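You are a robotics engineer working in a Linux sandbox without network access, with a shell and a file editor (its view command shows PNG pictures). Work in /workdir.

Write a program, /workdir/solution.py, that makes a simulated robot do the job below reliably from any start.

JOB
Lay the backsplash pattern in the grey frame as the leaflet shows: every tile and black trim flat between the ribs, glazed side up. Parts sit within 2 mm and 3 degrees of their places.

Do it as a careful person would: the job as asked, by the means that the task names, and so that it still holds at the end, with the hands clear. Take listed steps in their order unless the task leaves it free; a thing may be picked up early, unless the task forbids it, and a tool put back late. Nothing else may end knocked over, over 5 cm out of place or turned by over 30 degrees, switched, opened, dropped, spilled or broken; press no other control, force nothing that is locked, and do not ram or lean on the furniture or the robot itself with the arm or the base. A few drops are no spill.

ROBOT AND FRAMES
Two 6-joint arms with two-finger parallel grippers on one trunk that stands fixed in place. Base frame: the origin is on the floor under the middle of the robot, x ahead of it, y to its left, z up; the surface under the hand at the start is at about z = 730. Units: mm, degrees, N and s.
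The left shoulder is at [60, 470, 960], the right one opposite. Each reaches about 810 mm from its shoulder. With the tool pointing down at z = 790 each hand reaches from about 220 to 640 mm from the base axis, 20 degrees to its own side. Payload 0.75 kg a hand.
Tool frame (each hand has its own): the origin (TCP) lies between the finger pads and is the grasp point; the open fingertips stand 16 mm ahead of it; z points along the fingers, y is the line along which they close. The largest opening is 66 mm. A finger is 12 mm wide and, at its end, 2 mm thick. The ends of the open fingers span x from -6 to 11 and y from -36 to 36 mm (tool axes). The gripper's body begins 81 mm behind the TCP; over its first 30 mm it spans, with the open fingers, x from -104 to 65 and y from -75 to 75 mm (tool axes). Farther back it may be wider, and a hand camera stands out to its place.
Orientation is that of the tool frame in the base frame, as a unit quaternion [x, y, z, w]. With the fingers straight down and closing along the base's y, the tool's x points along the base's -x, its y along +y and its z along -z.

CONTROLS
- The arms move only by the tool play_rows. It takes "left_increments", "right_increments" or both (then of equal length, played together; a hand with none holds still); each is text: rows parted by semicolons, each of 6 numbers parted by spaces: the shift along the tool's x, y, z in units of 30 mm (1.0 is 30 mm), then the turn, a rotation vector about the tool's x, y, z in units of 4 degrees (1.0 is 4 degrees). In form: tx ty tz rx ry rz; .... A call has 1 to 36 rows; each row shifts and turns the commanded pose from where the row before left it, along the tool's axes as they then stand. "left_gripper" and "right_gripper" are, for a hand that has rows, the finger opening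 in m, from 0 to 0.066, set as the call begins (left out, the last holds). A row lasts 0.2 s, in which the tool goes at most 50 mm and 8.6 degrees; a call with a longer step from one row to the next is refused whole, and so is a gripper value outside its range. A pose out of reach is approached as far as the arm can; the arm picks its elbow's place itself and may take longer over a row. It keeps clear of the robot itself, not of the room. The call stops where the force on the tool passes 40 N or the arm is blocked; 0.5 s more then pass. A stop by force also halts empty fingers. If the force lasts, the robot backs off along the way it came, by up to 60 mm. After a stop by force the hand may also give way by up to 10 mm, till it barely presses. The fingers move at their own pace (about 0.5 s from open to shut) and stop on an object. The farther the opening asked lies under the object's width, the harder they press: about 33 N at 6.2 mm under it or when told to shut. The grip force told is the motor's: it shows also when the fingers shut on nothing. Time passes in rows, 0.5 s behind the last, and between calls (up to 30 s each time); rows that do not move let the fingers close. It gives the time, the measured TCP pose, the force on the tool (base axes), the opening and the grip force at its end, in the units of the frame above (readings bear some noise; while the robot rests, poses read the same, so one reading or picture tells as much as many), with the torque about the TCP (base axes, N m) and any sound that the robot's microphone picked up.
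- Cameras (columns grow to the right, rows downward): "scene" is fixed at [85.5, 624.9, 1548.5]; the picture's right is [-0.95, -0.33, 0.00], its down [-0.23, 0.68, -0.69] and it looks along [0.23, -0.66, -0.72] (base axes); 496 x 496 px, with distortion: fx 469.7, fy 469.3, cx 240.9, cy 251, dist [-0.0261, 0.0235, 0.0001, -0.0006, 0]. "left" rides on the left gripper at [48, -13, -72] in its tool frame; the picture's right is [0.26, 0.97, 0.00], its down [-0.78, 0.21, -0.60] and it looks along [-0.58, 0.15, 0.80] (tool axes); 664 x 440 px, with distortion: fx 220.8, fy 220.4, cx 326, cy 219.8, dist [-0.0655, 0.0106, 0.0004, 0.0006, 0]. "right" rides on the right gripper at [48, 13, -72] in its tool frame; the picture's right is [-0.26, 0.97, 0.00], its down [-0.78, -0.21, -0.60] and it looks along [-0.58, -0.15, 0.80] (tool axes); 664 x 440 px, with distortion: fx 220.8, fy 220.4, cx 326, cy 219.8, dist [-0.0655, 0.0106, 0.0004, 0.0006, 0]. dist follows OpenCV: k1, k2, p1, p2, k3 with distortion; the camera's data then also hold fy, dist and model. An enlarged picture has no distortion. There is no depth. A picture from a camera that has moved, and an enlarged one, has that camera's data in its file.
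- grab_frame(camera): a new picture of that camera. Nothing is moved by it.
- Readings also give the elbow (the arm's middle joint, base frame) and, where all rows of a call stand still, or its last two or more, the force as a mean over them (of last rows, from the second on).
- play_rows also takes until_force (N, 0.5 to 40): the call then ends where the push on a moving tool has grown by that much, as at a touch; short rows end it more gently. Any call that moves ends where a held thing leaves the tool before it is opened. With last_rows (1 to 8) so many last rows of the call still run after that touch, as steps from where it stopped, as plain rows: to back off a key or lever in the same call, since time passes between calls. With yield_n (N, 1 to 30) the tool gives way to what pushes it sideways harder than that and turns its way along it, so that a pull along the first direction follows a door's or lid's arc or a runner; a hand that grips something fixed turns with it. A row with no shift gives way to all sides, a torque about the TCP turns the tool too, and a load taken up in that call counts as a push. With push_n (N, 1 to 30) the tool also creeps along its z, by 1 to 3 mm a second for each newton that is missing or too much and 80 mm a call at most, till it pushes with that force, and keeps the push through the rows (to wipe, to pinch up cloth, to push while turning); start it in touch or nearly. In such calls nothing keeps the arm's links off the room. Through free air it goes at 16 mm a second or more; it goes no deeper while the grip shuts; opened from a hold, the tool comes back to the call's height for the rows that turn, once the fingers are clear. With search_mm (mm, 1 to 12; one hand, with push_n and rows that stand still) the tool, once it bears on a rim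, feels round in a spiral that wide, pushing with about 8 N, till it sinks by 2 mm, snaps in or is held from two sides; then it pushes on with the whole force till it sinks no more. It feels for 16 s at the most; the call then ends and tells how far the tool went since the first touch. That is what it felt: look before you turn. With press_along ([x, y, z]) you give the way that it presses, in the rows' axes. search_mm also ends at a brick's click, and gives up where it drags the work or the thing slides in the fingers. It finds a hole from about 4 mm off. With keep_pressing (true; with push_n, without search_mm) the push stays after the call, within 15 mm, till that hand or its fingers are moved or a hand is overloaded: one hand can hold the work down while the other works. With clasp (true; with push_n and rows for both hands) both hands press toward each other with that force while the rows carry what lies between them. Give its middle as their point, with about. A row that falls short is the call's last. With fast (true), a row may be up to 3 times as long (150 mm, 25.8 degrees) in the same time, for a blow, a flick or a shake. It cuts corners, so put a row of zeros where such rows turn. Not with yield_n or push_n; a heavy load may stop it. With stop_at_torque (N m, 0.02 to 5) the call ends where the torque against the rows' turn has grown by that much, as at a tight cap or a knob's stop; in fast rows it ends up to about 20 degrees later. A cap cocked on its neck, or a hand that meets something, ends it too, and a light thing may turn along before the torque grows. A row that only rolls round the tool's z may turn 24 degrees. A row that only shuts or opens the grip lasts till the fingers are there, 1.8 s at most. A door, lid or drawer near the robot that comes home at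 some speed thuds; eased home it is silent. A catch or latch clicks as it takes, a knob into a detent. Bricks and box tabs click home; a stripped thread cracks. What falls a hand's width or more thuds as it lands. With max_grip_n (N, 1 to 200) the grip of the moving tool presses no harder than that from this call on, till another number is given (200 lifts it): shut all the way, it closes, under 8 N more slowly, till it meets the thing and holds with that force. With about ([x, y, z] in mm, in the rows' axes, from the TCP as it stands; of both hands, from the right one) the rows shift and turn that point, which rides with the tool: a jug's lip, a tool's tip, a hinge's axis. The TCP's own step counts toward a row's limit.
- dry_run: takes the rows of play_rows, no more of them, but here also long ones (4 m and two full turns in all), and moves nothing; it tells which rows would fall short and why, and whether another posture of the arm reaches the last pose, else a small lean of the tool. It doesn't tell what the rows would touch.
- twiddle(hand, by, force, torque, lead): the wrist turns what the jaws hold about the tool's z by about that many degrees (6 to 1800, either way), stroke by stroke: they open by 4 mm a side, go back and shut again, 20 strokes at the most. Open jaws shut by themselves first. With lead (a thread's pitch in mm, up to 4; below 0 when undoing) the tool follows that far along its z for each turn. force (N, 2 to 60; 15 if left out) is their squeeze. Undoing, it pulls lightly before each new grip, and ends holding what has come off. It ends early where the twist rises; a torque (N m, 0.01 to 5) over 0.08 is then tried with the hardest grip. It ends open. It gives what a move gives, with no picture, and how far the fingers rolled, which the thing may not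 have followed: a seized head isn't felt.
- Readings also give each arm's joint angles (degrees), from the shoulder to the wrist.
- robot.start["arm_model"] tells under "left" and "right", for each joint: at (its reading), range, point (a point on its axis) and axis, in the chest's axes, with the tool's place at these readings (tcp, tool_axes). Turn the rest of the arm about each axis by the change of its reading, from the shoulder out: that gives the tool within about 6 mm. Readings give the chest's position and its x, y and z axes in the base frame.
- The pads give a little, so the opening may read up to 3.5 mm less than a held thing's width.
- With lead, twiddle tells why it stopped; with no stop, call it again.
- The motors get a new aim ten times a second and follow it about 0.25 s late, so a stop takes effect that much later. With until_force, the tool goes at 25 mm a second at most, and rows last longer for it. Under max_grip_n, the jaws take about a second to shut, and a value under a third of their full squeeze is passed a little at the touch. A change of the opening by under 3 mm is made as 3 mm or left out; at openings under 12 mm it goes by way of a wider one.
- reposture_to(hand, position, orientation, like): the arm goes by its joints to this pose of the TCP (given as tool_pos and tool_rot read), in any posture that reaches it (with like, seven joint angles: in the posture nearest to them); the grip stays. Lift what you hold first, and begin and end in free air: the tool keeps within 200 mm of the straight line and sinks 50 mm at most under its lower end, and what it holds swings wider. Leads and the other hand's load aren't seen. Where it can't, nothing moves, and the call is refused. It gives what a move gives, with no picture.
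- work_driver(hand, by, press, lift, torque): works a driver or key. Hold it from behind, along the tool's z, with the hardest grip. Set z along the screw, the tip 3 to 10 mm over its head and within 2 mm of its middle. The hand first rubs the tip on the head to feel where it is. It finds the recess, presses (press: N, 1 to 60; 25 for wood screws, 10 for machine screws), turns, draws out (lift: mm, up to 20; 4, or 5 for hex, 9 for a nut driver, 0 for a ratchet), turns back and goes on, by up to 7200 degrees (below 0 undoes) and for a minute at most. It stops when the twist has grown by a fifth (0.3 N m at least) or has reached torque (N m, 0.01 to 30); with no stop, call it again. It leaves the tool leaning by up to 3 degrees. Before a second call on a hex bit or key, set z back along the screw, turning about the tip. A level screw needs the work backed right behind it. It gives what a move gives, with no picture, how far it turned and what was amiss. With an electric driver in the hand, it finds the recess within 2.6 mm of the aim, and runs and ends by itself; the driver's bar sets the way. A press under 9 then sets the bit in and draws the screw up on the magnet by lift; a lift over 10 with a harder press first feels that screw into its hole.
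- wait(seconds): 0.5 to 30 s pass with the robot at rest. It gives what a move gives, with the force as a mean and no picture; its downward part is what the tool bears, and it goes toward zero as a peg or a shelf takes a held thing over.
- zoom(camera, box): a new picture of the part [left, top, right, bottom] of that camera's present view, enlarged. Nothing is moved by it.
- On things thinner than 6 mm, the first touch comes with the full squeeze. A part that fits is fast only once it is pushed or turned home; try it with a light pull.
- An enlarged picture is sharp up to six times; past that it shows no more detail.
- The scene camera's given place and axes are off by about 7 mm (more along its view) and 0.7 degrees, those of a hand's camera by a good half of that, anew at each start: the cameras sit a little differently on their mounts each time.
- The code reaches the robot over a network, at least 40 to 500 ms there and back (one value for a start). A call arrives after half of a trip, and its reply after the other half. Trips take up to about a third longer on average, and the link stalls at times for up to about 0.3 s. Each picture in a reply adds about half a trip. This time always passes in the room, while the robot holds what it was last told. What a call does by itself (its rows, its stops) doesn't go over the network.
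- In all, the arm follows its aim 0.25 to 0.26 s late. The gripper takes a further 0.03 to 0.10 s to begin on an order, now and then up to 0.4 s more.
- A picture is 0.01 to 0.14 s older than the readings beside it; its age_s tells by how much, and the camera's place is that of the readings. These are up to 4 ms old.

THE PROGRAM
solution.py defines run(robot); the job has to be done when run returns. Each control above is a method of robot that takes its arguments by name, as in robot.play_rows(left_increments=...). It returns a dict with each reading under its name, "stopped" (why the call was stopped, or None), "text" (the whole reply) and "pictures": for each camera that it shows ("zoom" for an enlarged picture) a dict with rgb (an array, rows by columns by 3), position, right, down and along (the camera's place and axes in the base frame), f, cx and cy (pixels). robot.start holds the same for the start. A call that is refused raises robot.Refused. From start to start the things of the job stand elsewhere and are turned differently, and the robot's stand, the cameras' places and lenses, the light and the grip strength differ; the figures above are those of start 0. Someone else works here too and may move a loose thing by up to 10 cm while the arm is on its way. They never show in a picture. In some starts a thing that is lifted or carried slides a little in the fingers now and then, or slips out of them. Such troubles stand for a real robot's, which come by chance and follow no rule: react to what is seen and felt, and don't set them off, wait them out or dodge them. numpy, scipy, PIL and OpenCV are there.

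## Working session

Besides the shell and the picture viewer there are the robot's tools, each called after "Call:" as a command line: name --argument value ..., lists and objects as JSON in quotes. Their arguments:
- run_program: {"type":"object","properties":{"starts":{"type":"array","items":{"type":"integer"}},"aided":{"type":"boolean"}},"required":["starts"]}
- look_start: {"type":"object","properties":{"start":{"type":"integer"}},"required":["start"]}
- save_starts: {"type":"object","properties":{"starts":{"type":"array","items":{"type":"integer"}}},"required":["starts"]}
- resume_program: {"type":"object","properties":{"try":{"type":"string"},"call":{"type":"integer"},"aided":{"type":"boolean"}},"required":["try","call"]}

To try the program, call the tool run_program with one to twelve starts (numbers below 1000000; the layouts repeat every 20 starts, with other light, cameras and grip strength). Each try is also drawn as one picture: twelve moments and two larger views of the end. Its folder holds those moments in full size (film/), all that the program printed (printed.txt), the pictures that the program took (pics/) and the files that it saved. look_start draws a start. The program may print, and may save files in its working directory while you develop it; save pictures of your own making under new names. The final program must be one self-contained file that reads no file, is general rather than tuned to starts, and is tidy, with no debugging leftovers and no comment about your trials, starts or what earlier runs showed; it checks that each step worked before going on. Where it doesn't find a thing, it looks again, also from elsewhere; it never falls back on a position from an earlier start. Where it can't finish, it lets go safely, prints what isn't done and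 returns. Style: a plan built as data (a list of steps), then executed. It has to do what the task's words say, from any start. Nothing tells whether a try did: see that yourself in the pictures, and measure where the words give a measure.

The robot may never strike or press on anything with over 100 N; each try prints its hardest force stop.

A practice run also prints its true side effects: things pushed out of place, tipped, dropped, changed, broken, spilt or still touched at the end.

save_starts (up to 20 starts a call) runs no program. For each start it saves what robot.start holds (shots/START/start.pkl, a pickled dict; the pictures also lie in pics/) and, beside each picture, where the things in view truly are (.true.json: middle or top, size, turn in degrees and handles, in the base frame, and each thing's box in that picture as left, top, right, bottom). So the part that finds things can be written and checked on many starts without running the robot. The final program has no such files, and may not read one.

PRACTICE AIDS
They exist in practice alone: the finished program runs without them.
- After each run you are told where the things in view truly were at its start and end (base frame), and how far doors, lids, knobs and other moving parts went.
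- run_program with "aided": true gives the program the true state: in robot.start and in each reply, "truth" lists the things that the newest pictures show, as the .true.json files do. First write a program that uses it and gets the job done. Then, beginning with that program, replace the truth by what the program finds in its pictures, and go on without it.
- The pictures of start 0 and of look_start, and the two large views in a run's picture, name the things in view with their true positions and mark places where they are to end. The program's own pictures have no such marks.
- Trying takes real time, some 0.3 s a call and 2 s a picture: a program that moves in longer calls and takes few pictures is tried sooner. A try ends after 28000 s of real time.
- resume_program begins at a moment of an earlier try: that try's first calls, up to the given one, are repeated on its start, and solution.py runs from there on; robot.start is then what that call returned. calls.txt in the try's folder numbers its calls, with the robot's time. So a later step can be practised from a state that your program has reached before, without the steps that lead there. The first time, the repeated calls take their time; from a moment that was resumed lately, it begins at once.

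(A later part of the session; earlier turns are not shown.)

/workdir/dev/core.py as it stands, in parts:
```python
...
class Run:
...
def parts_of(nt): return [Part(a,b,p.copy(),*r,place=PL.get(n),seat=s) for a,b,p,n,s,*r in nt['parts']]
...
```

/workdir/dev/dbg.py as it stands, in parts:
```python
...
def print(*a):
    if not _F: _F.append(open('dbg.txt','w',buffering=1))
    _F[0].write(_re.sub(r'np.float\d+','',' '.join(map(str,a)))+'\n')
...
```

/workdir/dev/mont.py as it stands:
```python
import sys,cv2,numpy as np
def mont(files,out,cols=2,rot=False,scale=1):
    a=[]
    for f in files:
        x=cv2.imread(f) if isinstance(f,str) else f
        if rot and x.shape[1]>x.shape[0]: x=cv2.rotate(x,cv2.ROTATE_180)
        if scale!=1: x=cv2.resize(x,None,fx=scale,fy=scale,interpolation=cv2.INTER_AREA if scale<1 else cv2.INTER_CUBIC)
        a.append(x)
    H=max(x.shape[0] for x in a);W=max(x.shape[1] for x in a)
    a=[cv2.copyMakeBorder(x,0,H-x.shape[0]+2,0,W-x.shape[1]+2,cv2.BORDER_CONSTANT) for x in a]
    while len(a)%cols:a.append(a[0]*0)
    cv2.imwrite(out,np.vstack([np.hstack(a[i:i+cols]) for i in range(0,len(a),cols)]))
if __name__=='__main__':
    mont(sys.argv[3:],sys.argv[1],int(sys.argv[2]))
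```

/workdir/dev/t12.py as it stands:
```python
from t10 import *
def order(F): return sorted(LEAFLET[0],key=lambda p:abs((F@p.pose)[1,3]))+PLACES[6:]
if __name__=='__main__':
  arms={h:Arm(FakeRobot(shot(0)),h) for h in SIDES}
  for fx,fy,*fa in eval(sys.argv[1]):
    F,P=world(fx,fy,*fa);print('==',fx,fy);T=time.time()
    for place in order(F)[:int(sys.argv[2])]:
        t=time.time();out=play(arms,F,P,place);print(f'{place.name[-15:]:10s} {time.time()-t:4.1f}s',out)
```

```bash
cd /workdir/dev/src; cat 70_hand.py; tail -40 /workdir/runs/034_start343/dbg.txt
```

```text
# ---------------------------------------------------------------- handling

class Hand:
    """An arm at work on one step toward filling a place."""

    def __init__(self, cell, step, place, failures):
        self.cell, self.step, self.part, self.place, self.failures = cell, step, step.part, place, failures
        self.arm = cell.use(step.arm.side)
        self.frame, self.origin, self.in_tool = cell.frame, None, None

    def work(self):
        part = self.part
        if not part.stray and (part.is_trim or self.step.action == "shove"):
            self.cell.inspect(part, spread(10, 8, 1, 0.1, 0.1, 3), self.arm.side, slants=(0,))
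        part.pose = part.pose @ motion(rz=self.step.turn)
        part.fallen *= -1 if self.step.turn == 180 else 1
        getattr(self, self.step.action)()

    @property
    def holds(self):
        return abs(self.arm.opening - (self.part.size[1] - 1)) < 2.5 + abs(self.step.grip.roll) / 8

    def tool_for(self, pose):
        return pose @ inv(self.in_tool)

    def grasp(self, height=0.0):
        return self.part.pose @ motion(z=height) @ self.step.grip.tool

    def follow(self):
        if self.in_tool is not None:
            self.part.pose = self.arm.pose @ self.in_tool

    def move(self, *waypoints, **options):
        stopped = self.arm.move(*waypoints, **options)
        self.follow()
        if stopped:
            raise Failure(f"the {self.arm.side} arm stopped: {stopped}")

    def carry(self, goal):
        """Carries the part just above all that lies on the board, and short of the leaflet."""
        tops = [apply(other.pose, other.corners())[:, 2].max() for other in self.cell.others(self.part)]
        load = np.vstack([apply(self.in_tool, self.part.corners()), HAND_UNDERSIDE])
        farthest = max(self.cell.board[0, 3], self.cell.frame[0, 3]) + BOARD_AHEAD
        try:
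            self.cell.travel(self.arm, goal, height=max(tops) + CARRY_CLEARANCE, load=load, farthest=farthest)
        finally:
            self.follow()

    def fit(self, view, pose, doubt):
        """The pose in the camera of the part, which lies in the hand's shadow."""
        if self.part.colour == "white":
            view = view.brightened(apply(pose, self.part.grid(-8)))
        return fit_part(view, self.part, pose, doubt, self.cell.others(self.part))

    def approach(self):
        """Comes down toward the part, measuring it on the way. A trim is too narrow to show how far away it is, so
        the frame beside it is measured too."""
        cell, part = self.cell, self.part
        cell.travel(self.arm, self.grasp(PICK_HOVER), opening=max(self.step.grip.opening, part.size[1] + 8))
        for height, shift in ((PICK_HOVER, 8), (12, 3)):
            if height < PICK_HOVER:
                self.move(self.grasp(height))
            view = cell.look(self.arm, "pick")
            if part.is_trim or part.stray:
                cell.see_frame(view)
            tip = 0.7 + part.stray
            doubt = spread(3, shift, 0.6, 0.1, 0.15, 2) if part.is_trim else spread(shift, shift, 3, tip, tip, 3)
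            fit = self.fit(view, view.from_base @ part.pose, doubt)
            say("part", fit.agreeing, fit.visible, "moved", twist(inv(view.from_base @ part.pose) @ fit.pose), fit.information[0, 0].round())  # DEV
            if fit.support > 0.55 and fit.agreeing >= 20:
                part.pose = inv(view.from_base) @ fit.pose
            elif height == PICK_HOVER or fit.visible > 40:
                raise Failure("the part is no longer where it was seen")

    def come_down(self):
        self.part.stray = True
        self.arm.settle(self.grasp(), (2.5, 1.2, 2.0))
        say("grasp miss", twist(inv(self.grasp()) @ self.arm.pose))  # DEV
        if not self.arm.is_at(self.grasp(), (5.0, 2.5, 4.0)):
            self.failures[self.arm.side, self.step.grip] += 1
            raise Failure("the fingers did not come down beside the part")

    def take_hold(self):
        """Notes how the part sits between the shut fingers, whose pads line it up."""
        held = inv(self.arm.pose) @ self.part.pose
        self.in_tool = motion(held[0, 3], 0, held[2, 3], ry=np.degrees(np.arctan2(-held[0, 2], -held[2, 2]))) @ DOWN

    def pick(self):
        arm = self.arm
        self.approach()
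        self.come_down()
        arm.grip(0)
        if not self.holds:
            self.failures[arm.side, self.step.grip] += 1
            raise Failure("the fingers did not get hold of the part")
        self.take_hold()
        self.origin = arm.pose
        self.move(raised(arm.pose, 25))
        self.see_held(self.cell.look(arm, "lifted"), spread(2, 0.7, 1.2, 1, 1.2, 1))

    def see_held(self, view, doubt):
        """Corrects how the part sits between the fingers. A tile has slid farther than the doubt allows only if that
        fits the picture clearly better."""
        pose = view.from_tool @ self.in_tool
        fit = self.fit(view, pose, spread(1, 0.7, 0.3, 0.7, 0.7, 0.7) if self.part.is_trim else doubt)
        if fit.support < 0.88 and not self.part.is_trim:
            slid = self.fit(view, pose, spread(2, 0.7, 4, 1, 4, 1))
            fit = slid if slid.agreeing > fit.agreeing + 0.12 * slid.visible else fit
        say("held", fit.agreeing, fit.visible, "moved", twist(inv(view.from_tool @ self.in_tool) @ fit.pose), self.arm.opening)  # DEV
        if fit.support > 0.5:
            self.in_tool = inv(view.from_tool) @ fit.pose
        self.follow()

    def look(self, tag="", at_part=True):
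        """Measures the frame, and the held part in the same picture; false if the frame does not show in it."""
        if not self.holds:
            raise Failure("the part has left the fingers")
        view = self.cell.look(self.arm, tag)
        if at_part:
            self.see_held(view, spread(0.5, 0.4, 0.5, 0.4, 0.8, 0.4))
        frame = self.cell.see_frame(view)
        self.frame = self.cell.frame if frame is None else frame
        self.follow()
        return frame is not None

    def release(self):
        self.arm.grip(self.part.size[1] + (10 if self.part.is_trim else 8))
        self.in_tool = None
        self.arm.move(raised(self.arm.pose, 35), step=12, learn=0)

    def let_go(self):
        """After a failure: puts back what is still held, and comes clear."""
        if self.in_tool is not None and self.holds:
            with suppress(Failure):
                self.carry(raised(self.origin, LAY_HOVER))
                self.move(self.origin, step=6, learn=0)
        if self.in_tool is None:
            self.arm.move(raised(self.arm.pose, 3), learn=0)
        self.release()

    def set_down(self, pose):
        """Lowers the held part until it stands at this pose, and lets go."""
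        self.carry(raised(self.tool_for(pose), LAY_HOVER))
        self.look("rest")
        self.arm.settle(raised(self.tool_for(pose), 6), (3.0, 2.0, 1.5), tries=2)
        self.move(raised(self.tool_for(pose), -1.5), learn=0, step=3)
        self.release()
        self.part.pose = pose

    def put_down(self):
        self.pick()
        self.set_down(self.step.target)

    def clear_away(self):
        rest, hemmed_in = self.step.target
        self.pick()
        self.set_down(rest)
        self.cell.look_for(hemmed_in)

    def stand_up(self):
        """Holds a fallen trim out to the other hand, which takes it by its sides and puts it down upright."""
        cell, part, giver, (meeting, step) = self.cell, self.part, self.arm, self.step.target
        taker = step.arm
        self.pick()
        self.carry(shifted(giver.pose, MEETING + (40, 130 * SIDES[giver.side], -25) - giver.pose[:3, 3]))
        self.carry(self.tool_for(meeting))
        self.look("meeting")
        upright = part.pose @ by_glaze(part.fallen) @ motion(rz=step.turn)
        cell.travel(taker, upright @ step.grip.tool @ motion(z=-45), opening=40)
        cell.see_frame(cell.look(taker, "taker"))
        taker.move(upright @ step.grip.tool, step=8)
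        say("taker miss", twist(inv(upright @ step.grip.tool) @ taker.pose), taker.adrift); cell.look(taker, "taking")  # DEV
        taker.grip(0)
        say("taker", taker.opening, giver.opening)  # DEV
        if abs(taker.opening - step.part.size[1]) > 3:
            taker.back_off()
            cell.use(giver.side)
            raise Failure("the other hand did not get hold of the trim")
        self.arm, self.step, part.pose, part.fallen = taker, step, upright, 0
        self.take_hold()
        self.origin = self.tool_for(step.target)
        giver.back_off()
        cell.use(taker.side)
        self.look("taken")
        self.set_down(step.target)

    def shove(self):
        """Pushes the part along with the fingertips, and looks where it has got to."""
        cell, arm, part, distance = self.cell, self.arm, self.part, self.step.target
        ahead = part.pose[:3, 0] * np.sign(distance)
        self.failures["shove"] += 1
        cell.travel(arm, self.grasp(PICK_HOVER), opening=self.step.grip.opening)
        cell.see_frame(cell.look(arm, "shove"))
        self.come_down()
        end = shifted(self.grasp(), ahead * (abs(distance) + RUN_UP))
        self.move(shifted(end, -ahead * min(abs(distance), 12)), step=5, learn=0)
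        self.move(end, step=2, learn=0)
        say("shoved", twist(inv(end) @ arm.pose)[:3], arm.lead)  # DEV
        self.move(shifted(arm.pose, -4 * ahead), shifted(arm.pose, (0, 0, 35) - 8 * ahead), step=8, learn=0)
        part.pose = shifted(part.pose, ahead * abs(distance)) @ motion(rz=-self.step.turn)
        seat = part.nearest_turn(cell.frame @ self.place.pose)
        if norm((part.pose - seat)[:3, 3]) < 12:
            part.pose = seat
            cell.check_seat(part, self.place, side=arm.side, along=abs(distance) / 6)
        else:
            cell.inspect(part, spread(10, 10, 3, 0.1 if part.is_trim else 4, 2, 8), arm.side)

    def tool_at(self, gap):
        return self.tool_for(self.frame @ self.step.target.pose(self.part, gap))

    def gap(self):
        """How far the part is from home in its corner of the ribs: along, across and above."""
        entry = self.step.target
        corner = entry.corner(self.part)
        edge = np.array([corner, corner * (-1, 1, 1)])
        gaps = (apply(inv(self.frame @ entry.seat) @ self.part.pose, edge) - edge) * (*-entry.toward, 1)
        if self.part.is_trim:
            return gaps.mean(0) - (0, 0, self.part.size[0] / 2 * np.radians(entry.pitch))
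        return np.array([gaps[0, 0], gaps[:, 1].max(), gaps[:, 2].min()])

    def land(self):
        """Lowers the part beside its corner of the ribs."""
        slack = self.step.target.slack
        self.arm.settle(self.tool_at((*slack, 9)), (1.5, 2.0, 0.8), tries=3)
        self.follow()
        say("gap above", self.gap())  # DEV
        self.move(self.tool_at((*slack, 0.5)), step=4, learn=0)
        self.look("landed", at_part=not self.part.is_trim)
        say("gap landed", self.gap(), twist(inv(self.frame @ self.step.target.pose(self.part, (0, 0, 0))) @ self.part.pose)[3:], self.arm.lead)  # DEV

    def insert_tile(self):
        """Lands a tile and slides it home in small steps, barely touching. True once a picture shows it there."""
        self.land()
        home, urge = np.array([0.5, 0.5, 2.2]), np.zeros(3)
        for _ in range(10):
            gap = self.gap()
            if gap[:2].min() < -3:
                return False
            if np.all(gap < home):
                self.look("seated")
                say("gap seated", self.gap())  # DEV
                if np.all(self.gap() < home + 0.3) and self.gap()[:2].min() > -3:
                    return True
                continue
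            apart = gap > home
            aim = np.where(apart, np.maximum(gap - 3, -0.7) - urge, np.clip(gap, -1.3, 0) - 0.2)
            aim[2] = min(0.8 - urge[2], max(gap[2], -1) + 0.5)
            if gap[2] > 4 and urge[2] < 2:
                aim[:2] = np.clip(gap[:2], 1.2, self.step.target.slack)
            self.move(self.tool_at(aim), step=3, learn=0)
            stuck = apart & (self.gap() > gap - 0.4)
            urge = np.where(stuck, np.minimum(urge + 0.8, 3.2), urge * apart / 2)
            home += 0.15 * stuck
            say("gap", self.gap(), "aimed", aim, twist(inv(self.frame @ self.step.target.pose(self.part, gap)) @ self.part.pose)[3:], self.arm.lead)  # DEV
        return False

    def insert_trim(self):
        """Lands a trim and draws it across, against the inner rib. True if it has sunk in there."""
        along = self.step.target.slack[0]
        self.move(self.tool_at((*self.step.target.slack, LAY_HOVER + 14)))
        self.land()
        for across, height in ((-3, -1), (-4.5, -2), (-6, -2)):
            self.move(self.tool_at((along, 2, height)), self.tool_at((along, across, height)), step=1.5, learn=0)
            say("gap across", self.gap(), twist(inv(self.frame @ self.step.target.seat) @ self.part.pose), self.arm.lead)  # DEV
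            home = -2.5 < self.gap()[1] < 2.2 and self.gap()[2] < 2.2
            if home:
                break
        self.arm.relax()
        return home

    def lookout(self):
        """The tool's pose above the place. A trim is held farther in, where it stands out against the tiles."""
        along, across = self.step.target.slack
        if not self.part.is_trim:
            return self.tool_at((along, across, LAY_HOVER))
        poses = [self.tool_at((along, inward, LAY_HOVER + 18)) for inward in (-40, -25, 0)]
        usable = (pose for pose in poses if self.arm.reaches(pose, 1) and clear_of_trunk(self.arm, pose, 14))
        return next(usable, poses[-1])

    def lay(self):
        """Puts the part into its place, lets go and looks how it lies."""
        cell, part, entry = self.cell, self.part, self.step.target
        self.pick()
        for attempt in range(2):
            if part.is_trim or not attempt:
                self.carry(self.lookout())
                if not self.look("hover"):
                    raise Failure("the frame is no longer where it was seen")
            if self.insert_trim() if part.is_trim else self.insert_tile():
                break
        self.release()
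        self.failures[self.arm.side, entry.direction] += 1
        self.failures["shove"] = 0
        if part.is_trim:
            part.pose = cell.frame @ replace(entry, roll=0).pose(part, (entry.slack[0], 0, 0))
            cell.check_seat(part, self.place, side=self.arm.side, along=4)
        else:
            part.pose = cell.frame @ entry.seat
            cell.check_seat(part, self.place, cell.look(self.arm, "laid"), self.arm.side)
   frame left 448 523 moved [-0.34 -0.09 -0.43  0.08  0.12  0.14]
   part 169 169 moved [ 1.68  0.1   0.12 -0.   -0.02 -0.3 ] 7.0
   frame left 235 307 moved [-0.19  0.17  0.31  0.03  0.11  0.04]
   part 165 165 moved [ 0.01  0.02  0.04 -0.    0.01  0.02] 7.0
   grasp miss [ 0.66 -2.16  1.18  0.16  0.48 -0.24]
   held 46 46 moved [ 0.    0.13  0.    0.    0.13 -0.25] 13.3
   [stopped] stopped in row 5 (left hand): the held thing left the tool; the commanded pose is now the measured one
near trim: the left arm stopped on its way: stopped in row 5 (left hand): the held thing left the tool; the commanded pose is now the measured one
   frame left 1513 1525 moved [ 0.16 -0.01  0.77 -0.04  0.15  0.05]
   locate long trim [((0.6), 25, 133, 0)] [ 0.   -2.78  0.22 -0.   -0.02  3.36]
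   locate long trim [((0.55), 22, 151, 0)] [ 0.   -2.43  0.27 -0.   -0.02  3.7 ]
   locate long trim [((0.94), 205, 238, 1), ((0.84), 200, 238, -1)] [ 0.31  1.48 -0.61  0.   -0.02 -0.13]
   frame left 966 977 moved [ 0.18 -0.01 -0.16 -0.03  0.17  0.02]
   locate long trim [((2.89), 233, 238, 1), ((1.19), 130, 238, -1)] [-0.29  1.25  0.24  0.   -0.02  0.12]
   frame left 522 522 moved [-0.48 -0.16  0.21  0.07 -0.08 -0.01]
   locate long trim [((1.01), 110, 110, 1), ((0.69), 139, 202, -1)] [ 0.09 -0.1  -0.16 -0.    0.06 -0.03]
      found black long trim 1 [269.11  42.93 755.63   0.04  -0.03  90.4 ]
   survey missing {} 20
   frame left 1498 1515 moved [ 0.31  0.    0.65 -0.03  0.13 -0.  ]
   locate long trim [((0.64), 25, 128, 0)] [-0.    0.64  0.08 -0.   -0.09 -0.1 ]
   locate long trim [((0.46), 103, 238, 0)] [-1.14  4.48 -0.    0.    0.   -0.06]
   locate long trim [((2.08), 234, 238, 1), ((2.79), 227, 238, -1)] [ 0.07 -1.88  0.84 -0.01 -0.03  0.07]
   frame left 975 978 moved [-0.14  0.2  -0.39  0.01  0.17 -0.01]
   locate long trim [((2.94), 233, 238, 1), ((1.21), 5, 238, -1)] [ 0.06  4.52 -0.78 -0.   -0.01  0.01]
   frame left 539 542 moved [-0.6  -0.05  0.02  0.06 -0.07 -0.01]
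   locate long trim [((1.0), 112, 112, 1), ((0.67), 138, 205, -1)] [-0.06 -0.33 -0.34 -0.01  0.1  -0.03]
      found black long trim 1 [269.02  43.22 756.06   0.03  -0.04  90.38]
   survey missing {} 20
   frame left 1507 1521 moved [ 0.18 -0.2   0.25 -0.    0.12  0.01]
   locate long trim [((0.55), 23, 124, 0)] [-0.    0.94 -0.67  0.    0.04 -0.17]
   locate long trim [((0.45), 104, 238, 0)] [-4.52  4.17 -0.04  0.    0.01  0.  ]
   locate long trim [((2.2), 229, 238, 1), ((2.67), 212, 238, -1)] [-1.51 -2.14  0.25 -0.   -0.03 -0.07]
   frame left 961 980 moved [-0.01  0.46 -0.28  0.02  0.13  0.01]
   locate long trim [((2.93), 231, 238, 1), ((1.7), 13, 238, -1)] [ 0.5   4.51 -0.29 -0.   -0.03  0.05]
   frame left 532 534 moved [-0.36 -0.2   0.28  0.02 -0.1  -0.  ]
   locate long trim [((1.02), 112, 112, 1), ((0.73), 148, 204, -1)] [-0.11 -0.33 -0.28 -0.01  0.07 -0.01]
      found black long trim 1 [269.08  43.12 755.96   0.04  -0.05  90.38]
   survey missing {} 20
Could not lay the near trim: no part for the near trim is within reach. Not done: lay the near trim, check the pattern.
calls 806 real s 1245 robot s 1079.5
```

```bash
cd /workdir/dev; ls ../runs/034_start343 | head -30; grep -n "STEP near\|^board" ../runs/034_start343/dbg.txt; cat q57.py; cat core.py | head -90; cat q65.py
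```

```text
calls.txt
cp_0.pkl
cp_1.pkl
cp_10.pkl
cp_11.pkl
cp_12.pkl
cp_13.pkl
cp_14.pkl
cp_15.pkl
cp_2.pkl
cp_3.pkl
cp_4.pkl
cp_5.pkl
cp_6.pkl
cp_7.pkl
cp_8.pkl
cp_9.pkl
dbg.txt
film
film.png
log.pkl
pics
printed.txt
solution.py
587:   STEP near trim put_down right 0/10/0/6.5 call 729 
598:   STEP near trim lay left 0/0/0/6.5 call 756 (array([1, 1]), 12, -90, (18.0))
from core import *
ims=[]
for a in sys.argv[1:]:
    n,s,c=map(int,a.split(':'));r=Run(n,s);nt=[x for x in r.notes if x['n']>=c][0];print(a,nt['n'],nt['tag']);v=r.view(nt);ims.append(bgr(v)[20:-60,20:-20])
save(ims,2)
import glob,os,pickle,json,sys,time
_d=os.path.dirname(os.path.abspath(__file__))
for _f in sorted(glob.glob(_d+'/src/[0-9]*.py')): exec(compile(open(_f).read(),_f,'exec'))
from mont import mont
np.set_printoptions(precision=2,suppress=True,linewidth=200)
class FakeRobot:
    def __init__(s,start): s.start=start
def bgr(v,k=1): return cv2.resize(v.rgb[...,::-1].astype(np.uint8),None,fx=k,fy=k,interpolation=cv2.INTER_CUBIC)
def dots(v,im,X,col=(0,0,255),k=1):
    for u in v.project(X[X[:,2]>10]):
        if abs(u).max()<5000: cv2.circle(im,tuple((((u+.5)*k-.5)*16).astype(int)),10,col,-1,cv2.LINE_AA,4)
    return im
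def outl(im,m,col=(0,255,0)):
    cv2.drawContours(im,cv2.findContours(m.astype(np.uint8),cv2.RETR_LIST,cv2.CHAIN_APPROX_NONE)[0],-1,col,1);return im
def shot(s): return pickle.load(open(f'/workdir/shots/{s}/start.pkl','rb'))
class Run:
    def __init__(s,n,st=None):
        s.dir=glob.glob(f'/workdir/runs/{n:03d}_start{"*" if st is None else st}')[0];s.log,s.notes=pickle.load(open(s.dir+'/log.pkl','rb'))
        import re;m=re.findall(r'^calls (\d+)',open((glob.glob(s.dir+'/dbg.txt')+[s.dir+'/printed.txt'])[0]).read(),re.M);k=int(m[-1])+1-len(s.log) if m else 0
        grabs=[i for i,l in enumerate(s.log) if l[0]=='grab_frame']
        if len(grabs)==len(s.notes):
            for i,nt in list(zip(grabs,s.notes))[::-1]: nt['i']=i
            out=[];last=0
            for nt in s.notes:
                seg=s.log[last:nt['i']+1];last=nt['i']+1;pad=nt['n']+1-len(out)-len(seg);out+=(seg[:1]+[('x',{},{},0)]*pad+seg[1:]) if len(seg)>1 else [('x',{},{},0)]*pad+seg
            s.log=out+s.log[last:]
        else: s.log=s.log[:1]+[('x',{},{},0)]*k+s.log[1:]
    def note(s,n): return [x for x in s.notes if x['n']==n][0]
    def picture(s,i,cam=None):
        k=cam or list(s.log[i][2]['pictures'])[0];p=dict(s.log[i][2]['pictures'][k]);p['rgb']=cv2.imread(s.file(i,k))[...,::-1].copy();return p
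    def file(s,i,k):
        if i==0: return f'{s.dir}/pics/000_{k}.png'
        fs=sorted((f for f in glob.glob(s.dir+'/pics/*.png') if '/000_' not in f),key=lambda f:int(os.path.basename(f).split('_')[0]))
        return fs[-sum(1 for l in s.log[i:] if l[2].get('pictures'))]
    def reply(s,i):
        while i and 'left_tool_pos' not in s.log[i][2]: i-=1
        return s.log[i][2] if 'left_tool_pos' in s.log[i][2] else shot(0)
    def view(s,nt):
        a=Arm(FakeRobot(s.reply(nt['n'])),nt['side']);a.offsets=nt['off'].copy();a.mount_error=nt['me'].copy();a.grey=nt['grey'];return View(a,s.picture(nt['n']))
    def commands(s,h):
        T=reading(s.log[0][2],h)
        for i,(n,kw,r,_) in enumerate(s.log):
            if n=='play_rows' and h+'_increments' in kw:
                for row in kw[h+'_increments'].split(';'): T=T@motion(*np.array(row.split(),float)*[30,30,30,4,4,4])
                yield i,T,reading(r,h),r
def show_part(v,p,pose,m=None,k=2,crop=True,others=()):
    m=v.covered() if m is None else m
    es=list(part_edges(v,p,pose,m,others));im=show_edges(v,pose,es,k,4);e=es[0]
    outl(im,cv2.resize(m.astype(np.uint8),None,fx=k,fy=k,interpolation=cv2.INTER_NEAREST),(255,128,0))
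    if crop:
        u=v.project(apply(pose,e.points));c=((u.clip(0,[im.shape[1]/k,im.shape[0]/k]).min(0)+u.clip(0,[im.shape[1]/k,im.shape[0]/k]).max(0))/2*k).astype(int)
        x0=int(np.clip(c[0]-260,0,max(0,im.shape[1]-520)));y0=int(np.clip(c[1]-220,0,max(0,im.shape[0]-440)));im=im[y0:y0+440,x0:x0+520]
    return im
def say(*a): print('  ',*a)
PL={p.name:p for p in itertools.chain(*LEAFLET)}
def parts_of(nt): return [Part(a,b,p.copy(),*r,place=PL.get(n),seat=s) for a,b,p,n,s,*r in nt['parts']]
def save(ims,cols=2,name='a',scale=1): mont(ims,f'/workdir/v/{name}.png',cols,scale=scale)
def show_edges(v,pose,sets,k=2,reach=3):
    im=bgr(v,k)
    for e in sets:
        X=apply(pose,e.points);ok=(X[:,2]>15)&(norm(X,axis=1)<2.3*v.focal)&~v.at(e.hidden,v.project(X));dots(v,im,X[ok],(0,0,255),k)
        for u in e.find(v,pose,reach)[2]: cv2.circle(im,tuple((((u+.5)*k-.5)*16).astype(int)),12,(0,255,0),-1,cv2.LINE_AA,4)
    return im
from t12 import *
arms={h:Arm(FakeRobot(shot(0)),h) for h in SIDES}
rng=np.random.default_rng(int(sys.argv[1]))
for fx,fy in eval(sys.argv[2]):
    F,P=world(fx,fy);print('==',fx,fy)
    for place in order(F)[:16]:
        p=[p for p in P if not p.place and p.kind==place.kind][0];res=[]
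        for way in (0,90,180,270):
            d=motion(rz=way)[:3,0];ax=np.cross((0,0,1),d)
            p.pose=F@motion(*5*d+(0,0,2.6))@motion(place.x,place.y,12)@motion(0,0,0,*(-6*ax))@motion(rz=place.yaw);p.stray=True
            s=Planner(list(arms.values()),F,motion(*F[:3,3]),P,Counter()).next_step(place)
            res.append(s and (s.action[:3]+('' if s.part is p else '!')))
        for k in range(int(sys.argv[3])):
            off=np.r_[rng.uniform(-50,5),rng.uniform(-35,35)];p.pose=F@motion(place.x+off[0],place.y+off[1],12,rz=place.yaw+rng.normal()*15);bed(p,F,[q for q in P if q is not p]);seq=''
            for it in range(4):
                s=Planner(list(arms.values()),F,motion(*F[:3,3]),P,Counter()).next_step(place)
                if not s or s.part is not p: seq+=f'NONE{off.round()}' if not s else '!';break
                seq+=s.action[0]
                if s.action=='lay': break
                if s.action=='put_down': p.pose=s.target
                if s.action=='shove':
                    p.pose=p.pose@motion(rz=s.turn)@motion(s.target);bed(p,F,[q for q in P if q is not p])
                    if norm((p.pose-F@place.pose)[:2,3])<6: break
            res.append(seq)
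        print(place.name[-15:],*res)
        p.pose=F@place.pose;p.place=place;p.seat=place.pose
```

```bash
cd /workdir/dev/src; cat 45_parts.py
```

```text
@dataclass(eq=False)
class Part:
    """A tile or trim. Its pose has the origin in the middle of the upper face and x along the long side. A trim that
    has fallen over has its glaze toward y (fallen is 1) or away from it (-1). A stray part has left the spot where
    it lay at first. A laid part has a place, and a seat: its pose in the frame."""
    colour: str
    shape: str
    pose: np.ndarray
    fallen: int = 0
    stray: bool = False
    place: Place = None
    seat: np.ndarray = None

    @property
    def kind(self):
        return self.colour, self.shape

    @property
    def face(self):
        return "clay" if self.fallen else self.colour

    @property
    def size(self):
        length, width, height = SIZES[self.shape]
        return np.array((length, height, width) if self.fallen else (length, width, height))

    @property
    def is_trim(self):
        return "trim" in self.shape

    @property
    def turns(self):
        """The turns after which it has the same outline."""
        return (0, 90, 180, 270) if self.shape == "square" else (0, 180)

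    @property
    def view_yaws(self):
        """The hand's yaws for a picture of all of it: a trim lies across the picture."""
        return [wrap(heading(self.pose) + turn) for turn in (90, -90)] if self.is_trim else [0]

    def contains(self, points, grow=0.0):
        inside = apply(inv(self.pose), points) + (0, 0, self.size[2] / 2)
        return np.all(np.abs(inside) < self.size / 2 + grow, axis=-1)

    def spans(self, points, grow=0.0):
        """Which of the points lie above or below it."""
        return np.all(np.abs(apply(inv(self.pose), points)[..., :2]) < self.size[:2] / 2 + grow, axis=-1)

    def blocks(self, eye, points):
        """Which of the points it hides from the eye."""
        start, ends = (apply(inv(self.pose), p) + (0, 0, self.size[2] / 2) for p in (eye, points))
        half = self.size / 2 + (2.0, 2.0, 0.3)
        crossings = (np.array([-half, half])[:, None] - start) / (ends - start + 1e-9)
        return crossings.min(0).max(1) < np.minimum(crossings.max(0).min(1), 1.0)

    def corners(self, grow=0.0):
        length, width = self.size[:2] / 2 + grow
        return box_corners((-length, length), (-width, width), (0, -self.size[2]))

    def grid(self, grow=0.0, z=0.0):
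        """Points all over its upper face, or a level parallel to it."""
        return box_corners(*(np.linspace(-half, half, int(half / 4) + 2) for half in self.size[:2] / 2 + grow), (z,))

    def solid(self, view, grow=2.0):
        """Its corners in the camera's frame."""
        return apply(view.from_base @ self.pose, self.corners(grow))

    def nearest_turn(self, pose):
        """That turn of the pose which is nearest to its own."""
        turned = (pose @ motion(rz=turn) for turn in self.turns)
        return min(turned, key=lambda pose: abs(heading(inv(pose) @ self.pose)))

    def offsets_from(self, pose):
        """How far its upper corners lie from where they would at that pose: along, across and in height."""
        corners = self.corners()[::2]
        return apply(inv(self.nearest_turn(pose)) @ self.pose, corners) - corners


GLAZE_DEPTH, GLAZE_RADIUS, GLAZE_INSET, CLAY_INSET = 2.7, 1.5, 0.1, 0.8


def outline(part, eye):
    """Points on the outline of the rounded glaze, or of a fallen trim's clay, as seen from this point, and the
    outline's directions."""
    points, directions = sample_lines(rectangle(*part.size[:2]), 3.0 if part.is_trim else 2.0, 2.5, 14)
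    outward, up = np.cross(directions, (0, 0, 1)), np.array([0.0, 0.0, 1.0])
    facing = (((eye - points) * outward).sum(1) > 0)[:, None]
    if part.fallen:
        glazed = outward[:, 1:2] * part.fallen > 0.5
        return points - np.where(glazed, GLAZE_DEPTH * outward, facing * part.size[2] * up), directions
    centres = points - GLAZE_RADIUS * (outward + up)
    across = np.cross(directions, eye - centres)
    across /= norm(across, axis=1)[:, None]
    return np.where(facing, points - GLAZE_DEPTH * up - GLAZE_INSET * outward,
                    centres + GLAZE_RADIUS * across), directions


def glaze_response(profiles):
    """A drop in contrast with the glaze just inside it and, preferably, none outside."""
    contrast, likeness = np.moveaxis(profiles, -1, 0)
    inside = np.max([np.roll(likeness, k, axis=1) for k in (3, 4, 5, 6)], 0)
    outside = np.min([np.roll(likeness, -k, axis=1) for k in (3, 4, 5, 6)], 0)
    return -gaussian_filter1d(contrast, 1.6, axis=1, order=1) * inside * (1 - 0.5 * outside)


def visible_edges(part, eye):
    """The part's edges as seen from this point: for each colour that they bound, points and directions. White glaze
    fades into the shade on a tile's side, and black into the shadow at a trim's ends: there the clay is taken."""
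    points, directions = outline(part, eye)
    (length, width, height), side = part.size, int(np.sign(eye[1]))
    if part.face == "white" and not part.place:
        facing = (np.cross(directions, (0, 0, 1)) * (eye - points)).sum(1) > 0.003 * eye @ eye
        return [("white", points[~facing], directions[~facing]), ("clay", points[facing], -directions[facing])]
    if part.face != "black" or abs(eye[1]) < 0.27 * eye[2] + width / 2:
        return [(part.face, points, directions)]
    levels = -GLAZE_DEPTH, RIB_HEIGHT - height
    ends = [[(end * (length / 2 - CLAY_INSET), side * width / 2, z) for z in levels[::end * side]]
            for end in (1, -1) if end * eye[0] < length / 2]
    lengthwise = np.abs(directions[:, 0]) > 0.5
    return [("black", points[lengthwise], directions[lengthwise]), ("clay", *sample_lines(ends, 0.7, 2.0))]


def part_edges(view, part, pose, hidden, others=(), into=np.eye(4)):
    """The edges of a part at about this pose in the camera, as those of a model in which it has the pose into."""
    camera = inv(view.from_base)
    for colour, points, directions in visible_edges(part, inv(pose)[:3, 3]):
        in_base, shown = apply(camera @ pose, points), np.ones(len(points), bool)
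        for other in others:
            if other is not part:
                shown &= ~other.blocks(camera[:3, 3], in_base)
        yield Edges(apply(into, points[shown]), directions[shown] @ into[:3, :3].T, view.glaze(colour),
                    glaze_response, hidden)


def fit_part(view, part, pose, prior, others):
    """The part's pose in the camera, from a guess with this covariance. Against others of its colour it has no edge,
    except where it lies on them and shows its side."""
    alike, eye = [other for other in others if other.face == part.face], inv(pose)[:3, 3]
    beside = [other for other in alike if other.pose[2, 3] > part.pose[2, 3] - 6]
    plain = cv2.erode(np.uint8(view.glaze(part.face)[..., 1] > 0.5), np.ones((7, 7), np.uint8)) > 0
    behind, near = (view.covered([other.solid(view, 0.0) for other in group], margin=1) for group in (alike, beside))
    hidden = behind & plain | near | view.covered()
    points, directions = (values[::2] for values in outline(part, eye))
    outward = np.cross(directions, eye - points) * 2.5 / view.focal
    glaze = (view.glaze(part.face)[..., 1] - 0.5) * ~hidden
    rim = np.vstack([points - outward, points + outward]), np.repeat([1.0, -0.8], len(points))
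    stages = [(width, [(blurred(glaze, blur), *rim)]) for width, blur in ((1, 5), (0.5, 3), (0.25, 2), (0.1, 1.5))]
    fits = []
    for start, first_reaches in ((pose, (5, 4)), (search(view, pose, prior, stages, count=400), (10, 6))):
        for reaches in (first_reaches, (4, 3, 2)):
            edges = list(part_edges(view, part, start, hidden, others))
            fit = fit_edges(view, start, prior, edges, reaches, pose, swell=0.7 if part.is_trim else 0.01)
            start = fit.pose
        fits.append(fit)
    return max(fits, key=lambda fit: fit.agreeing)


def likeness_along(view, part, pose, colour, y):
    """How like this colour the picture is along a line at the level of the part's upper face."""
    line = np.linspace((-0.45 * part.size[0], y, 0), (0.45 * part.size[0], y, 0), 30)
    return view.at(view.glaze(colour)[..., 1], view.project(apply(pose, line))).mean()


def locate(view, part, doubt, others, from_base):
    """Corrects a part's pose by a picture, and finds out on which side a fallen trim has its glaze. Returns the
    fit, or None if the part is not there."""
    options = []
    for side in (1, -1) if part.fallen else (0,):
        fit = fit_part(view, replace(part, fallen=side), from_base @ part.pose, doubt, others)
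        glaze = likeness_along(view, part, fit.pose, part.colour, side * (part.size[1] - GLAZE_DEPTH) / 2)
        options.append((fit.support + 2 * glaze, fit, side, glaze))
    _, fit, side, glaze = max(options, key=first)
    say("locate", part.shape, [(round(a, 2), f.agreeing, f.visible, s) for a, f, s, _ in options], twist(inv(from_base @ part.pose) @ fit.pose))  # DEV
    if fit.support < 0.6 or fit.agreeing < 25 or glaze < 0.2 and norm(fit.pose[:3, 3]) < 230:
        return None
    part.pose, part.fallen = inv(from_base) @ fit.pose, side
    return fit


def bed(part, frame, others):
    """Puts a guessed part level on what lies under it. Returns the doubt about that pose."""
    spots = apply(part.pose, part.grid(-2))
    on_frame = frame[2, 3] + RIB_HEIGHT * (np.arange(len(spots)) % 2)
    levels = np.where(over_frame(frame, spots), on_frame, BOARD_Z)
    for other in others:
        levels = np.where(other.spans(spots, 1.5), np.maximum(levels, other.pose[2, 3]), levels)
    span = np.ptp(levels)
    part.pose = motion(*part.pose[:2, 3], levels.max() - span / 3 + part.size[2], rz=heading(part.pose))
    pitch, roll = 0.15 + 0.6 * np.degrees(span / part.size[:2])
    return spread(5, 5, 0.5 + span / 3, 0.1 if part.is_trim else roll, pitch, 4)


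def guesses(view, blank, frame, board, known):
    """Parts like the blank that could explain patches of its colour in this picture which no known part does. A tile
    that lies on its own colour gives itself away by its side, which is a blemish on the tiles under it."""
    camera, (length, width, _) = inv(view.from_base), blank.size
    fringe = cv2.dilate(view.covered().astype(np.uint8), np.ones((5, 5), np.uint8)) > 0
    alike = [part for part in known if blank.face in (part.face, "clay")]
    explained, like = view.covered([part.solid(view) for part in alike]), view.glaze(blank.face)[..., 1] > 0.5
    faces = view.covered([part.solid(view, -3.0)[::2] for part in alike if part.place and not part.is_trim], margin=0)
    patches, blemishes = opened(like & ~explained, 3), opened(faces & ~like & ~fringe & (not blank.is_trim), 2)
    scores = np.where(patches, 1.0, np.where(explained & (like | blank.is_trim), 0.0, -1.0))
    for contour in cv2.findContours(patches | blemishes, cv2.RETR_LIST, cv2.CHAIN_APPROX_NONE)[0]:
        pixels = contour[:, 0].astype(float)
        rays = np.c_[(pixels - view.centre) / view.focal, np.ones(len(pixels))] @ camera[:3, :3].T
        if len(pixels) < 30 or view.at(fringe, pixels).any() or rays[:, 2].max() > -0.4:
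            continue
        part = replace(blank, pose=motion(z=FLOOR_Z))
        for _ in range(2):
            rim = (camera[:2, 3] + rays[:, :2] * (part.pose[2, 3] - camera[2, 3]) / rays[:, 2:]).astype(np.float32)
            middle, sides, yaw = cv2.minAreaRect(rim)
            part.pose = motion(*middle, part.pose[2, 3], rz=yaw + 90 * (sides[0] < sides[1]))
            bed(part, frame, known)
        share = cv2.contourArea(rim) / (length * width)
        least, most = (0.2, 2.0 if blank.fallen else 1.4) if blank.is_trim else (0.03, 1.4)
        if (not least < share < most or max(sides) > 1.15 * np.hypot(length, width)
                or not (on_board(board, part.pose[:3, 3]) or over_frame(frame, part.pose[:3, 3]))):
            continue
        if share < 0.8 or max(sides) < 0.92 * length:
            flanks = sample_lines(rectangle(length, width, -6.0), 3.0, 1.0)[0]
            stages = [(narrow, [(blurred(scores, 0.5 + 2 * narrow), part.grid(-2), 1.0),
                                (blurred(blemishes, 0.5 + 3 * narrow), flanks, 1.0)]) for narrow in (1, 0.4, 0.15)]
            along, across, turn = (length / 4, width / 4, 2) if part.is_trim else (20, 20, 50)
            doubt = spread(along, across, 0.1, 0.1, 0.1, turn)
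            part.pose = camera @ search(view, view.from_base @ part.pose, doubt, stages)
        yield part


def is_new(view, part, fit, frame, known):
    """Whether the fit shows a part that is not known yet, and not just the frame's shaded side or the glaze of a
    trim that lies on its side."""
    beyond = -np.sign(inv(fit.pose)[1, 3]) * (part.size[1] / 2 + 6)
    underside = apply(part.pose, part.grid(-2, -part.size[2]))
    return (fit.support > 0.78 and fit.agreeing > 0.35 * len(outline(part, np.ones(3))[0])
            and np.mean(over_frame(frame, underside) & (underside[:, 2] < FLOOR_Z - 7)) < 0.1
            and not any(other.spans(apply(part.pose, part.grid()), 3).mean() > 0.75
                        for other in known if other.colour == part.colour)
            and not (part.face == "black" and likeness_along(view, part, fit.pose, "clay", beyond) > 0.5))
```

```bash
cd /workdir/dev; cat t12.py; cat > q80.py <<'E'
from core import *
r=Run(34,343);nt=r.notes[-1]
print(nt.keys())
P=parts_of(nt);print(len(P))
for n in r.notes[-22:]: print(n['n'],n['tag'],n['side'],len(n['parts']))
E
python3 q80.py; python3 q57.py 34:343:760 34:343:764 34:343:770 34:343:774
```

```text
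from t10 import *
def order(F): return sorted(LEAFLET[0],key=lambda p:abs((F@p.pose)[1,3]))+PLACES[6:]
if __name__=='__main__':
  arms={h:Arm(FakeRobot(shot(0)),h) for h in SIDES}
  for fx,fy,*fa in eval(sys.argv[1]):
    F,P=world(fx,fy,*fa);print('==',fx,fy);T=time.time()
    for place in order(F)[:int(sys.argv[2])]:
        t=time.time();out=play(arms,F,P,place);print(f'{place.name[-15:]:10s} {time.time()-t:4.1f}s',out)
dict_keys(['n', 'tag', 'side', 'off', 'me', 'grey', 'frame', 'cov', 'parts', 'i'])
19
731 at right 20
736 pick right 20
738 pick right 20
748 lifted right 20
750 rest right 20
759 pick left 20
761 pick left 20
771 lifted left 20
778 at left 19
780 at left 19
782 at left 19
784 at left 19
786 at left 19
788 at left 19
790 at left 19
792 at left 19
794 at left 19
796 at left 19
798 at left 19
800 at left 19
802 at left 19
804 at left 19
34:343:760 761 pick
34:343:764 771 lifted
34:343:770 771 lifted
34:343:774 778 at
```

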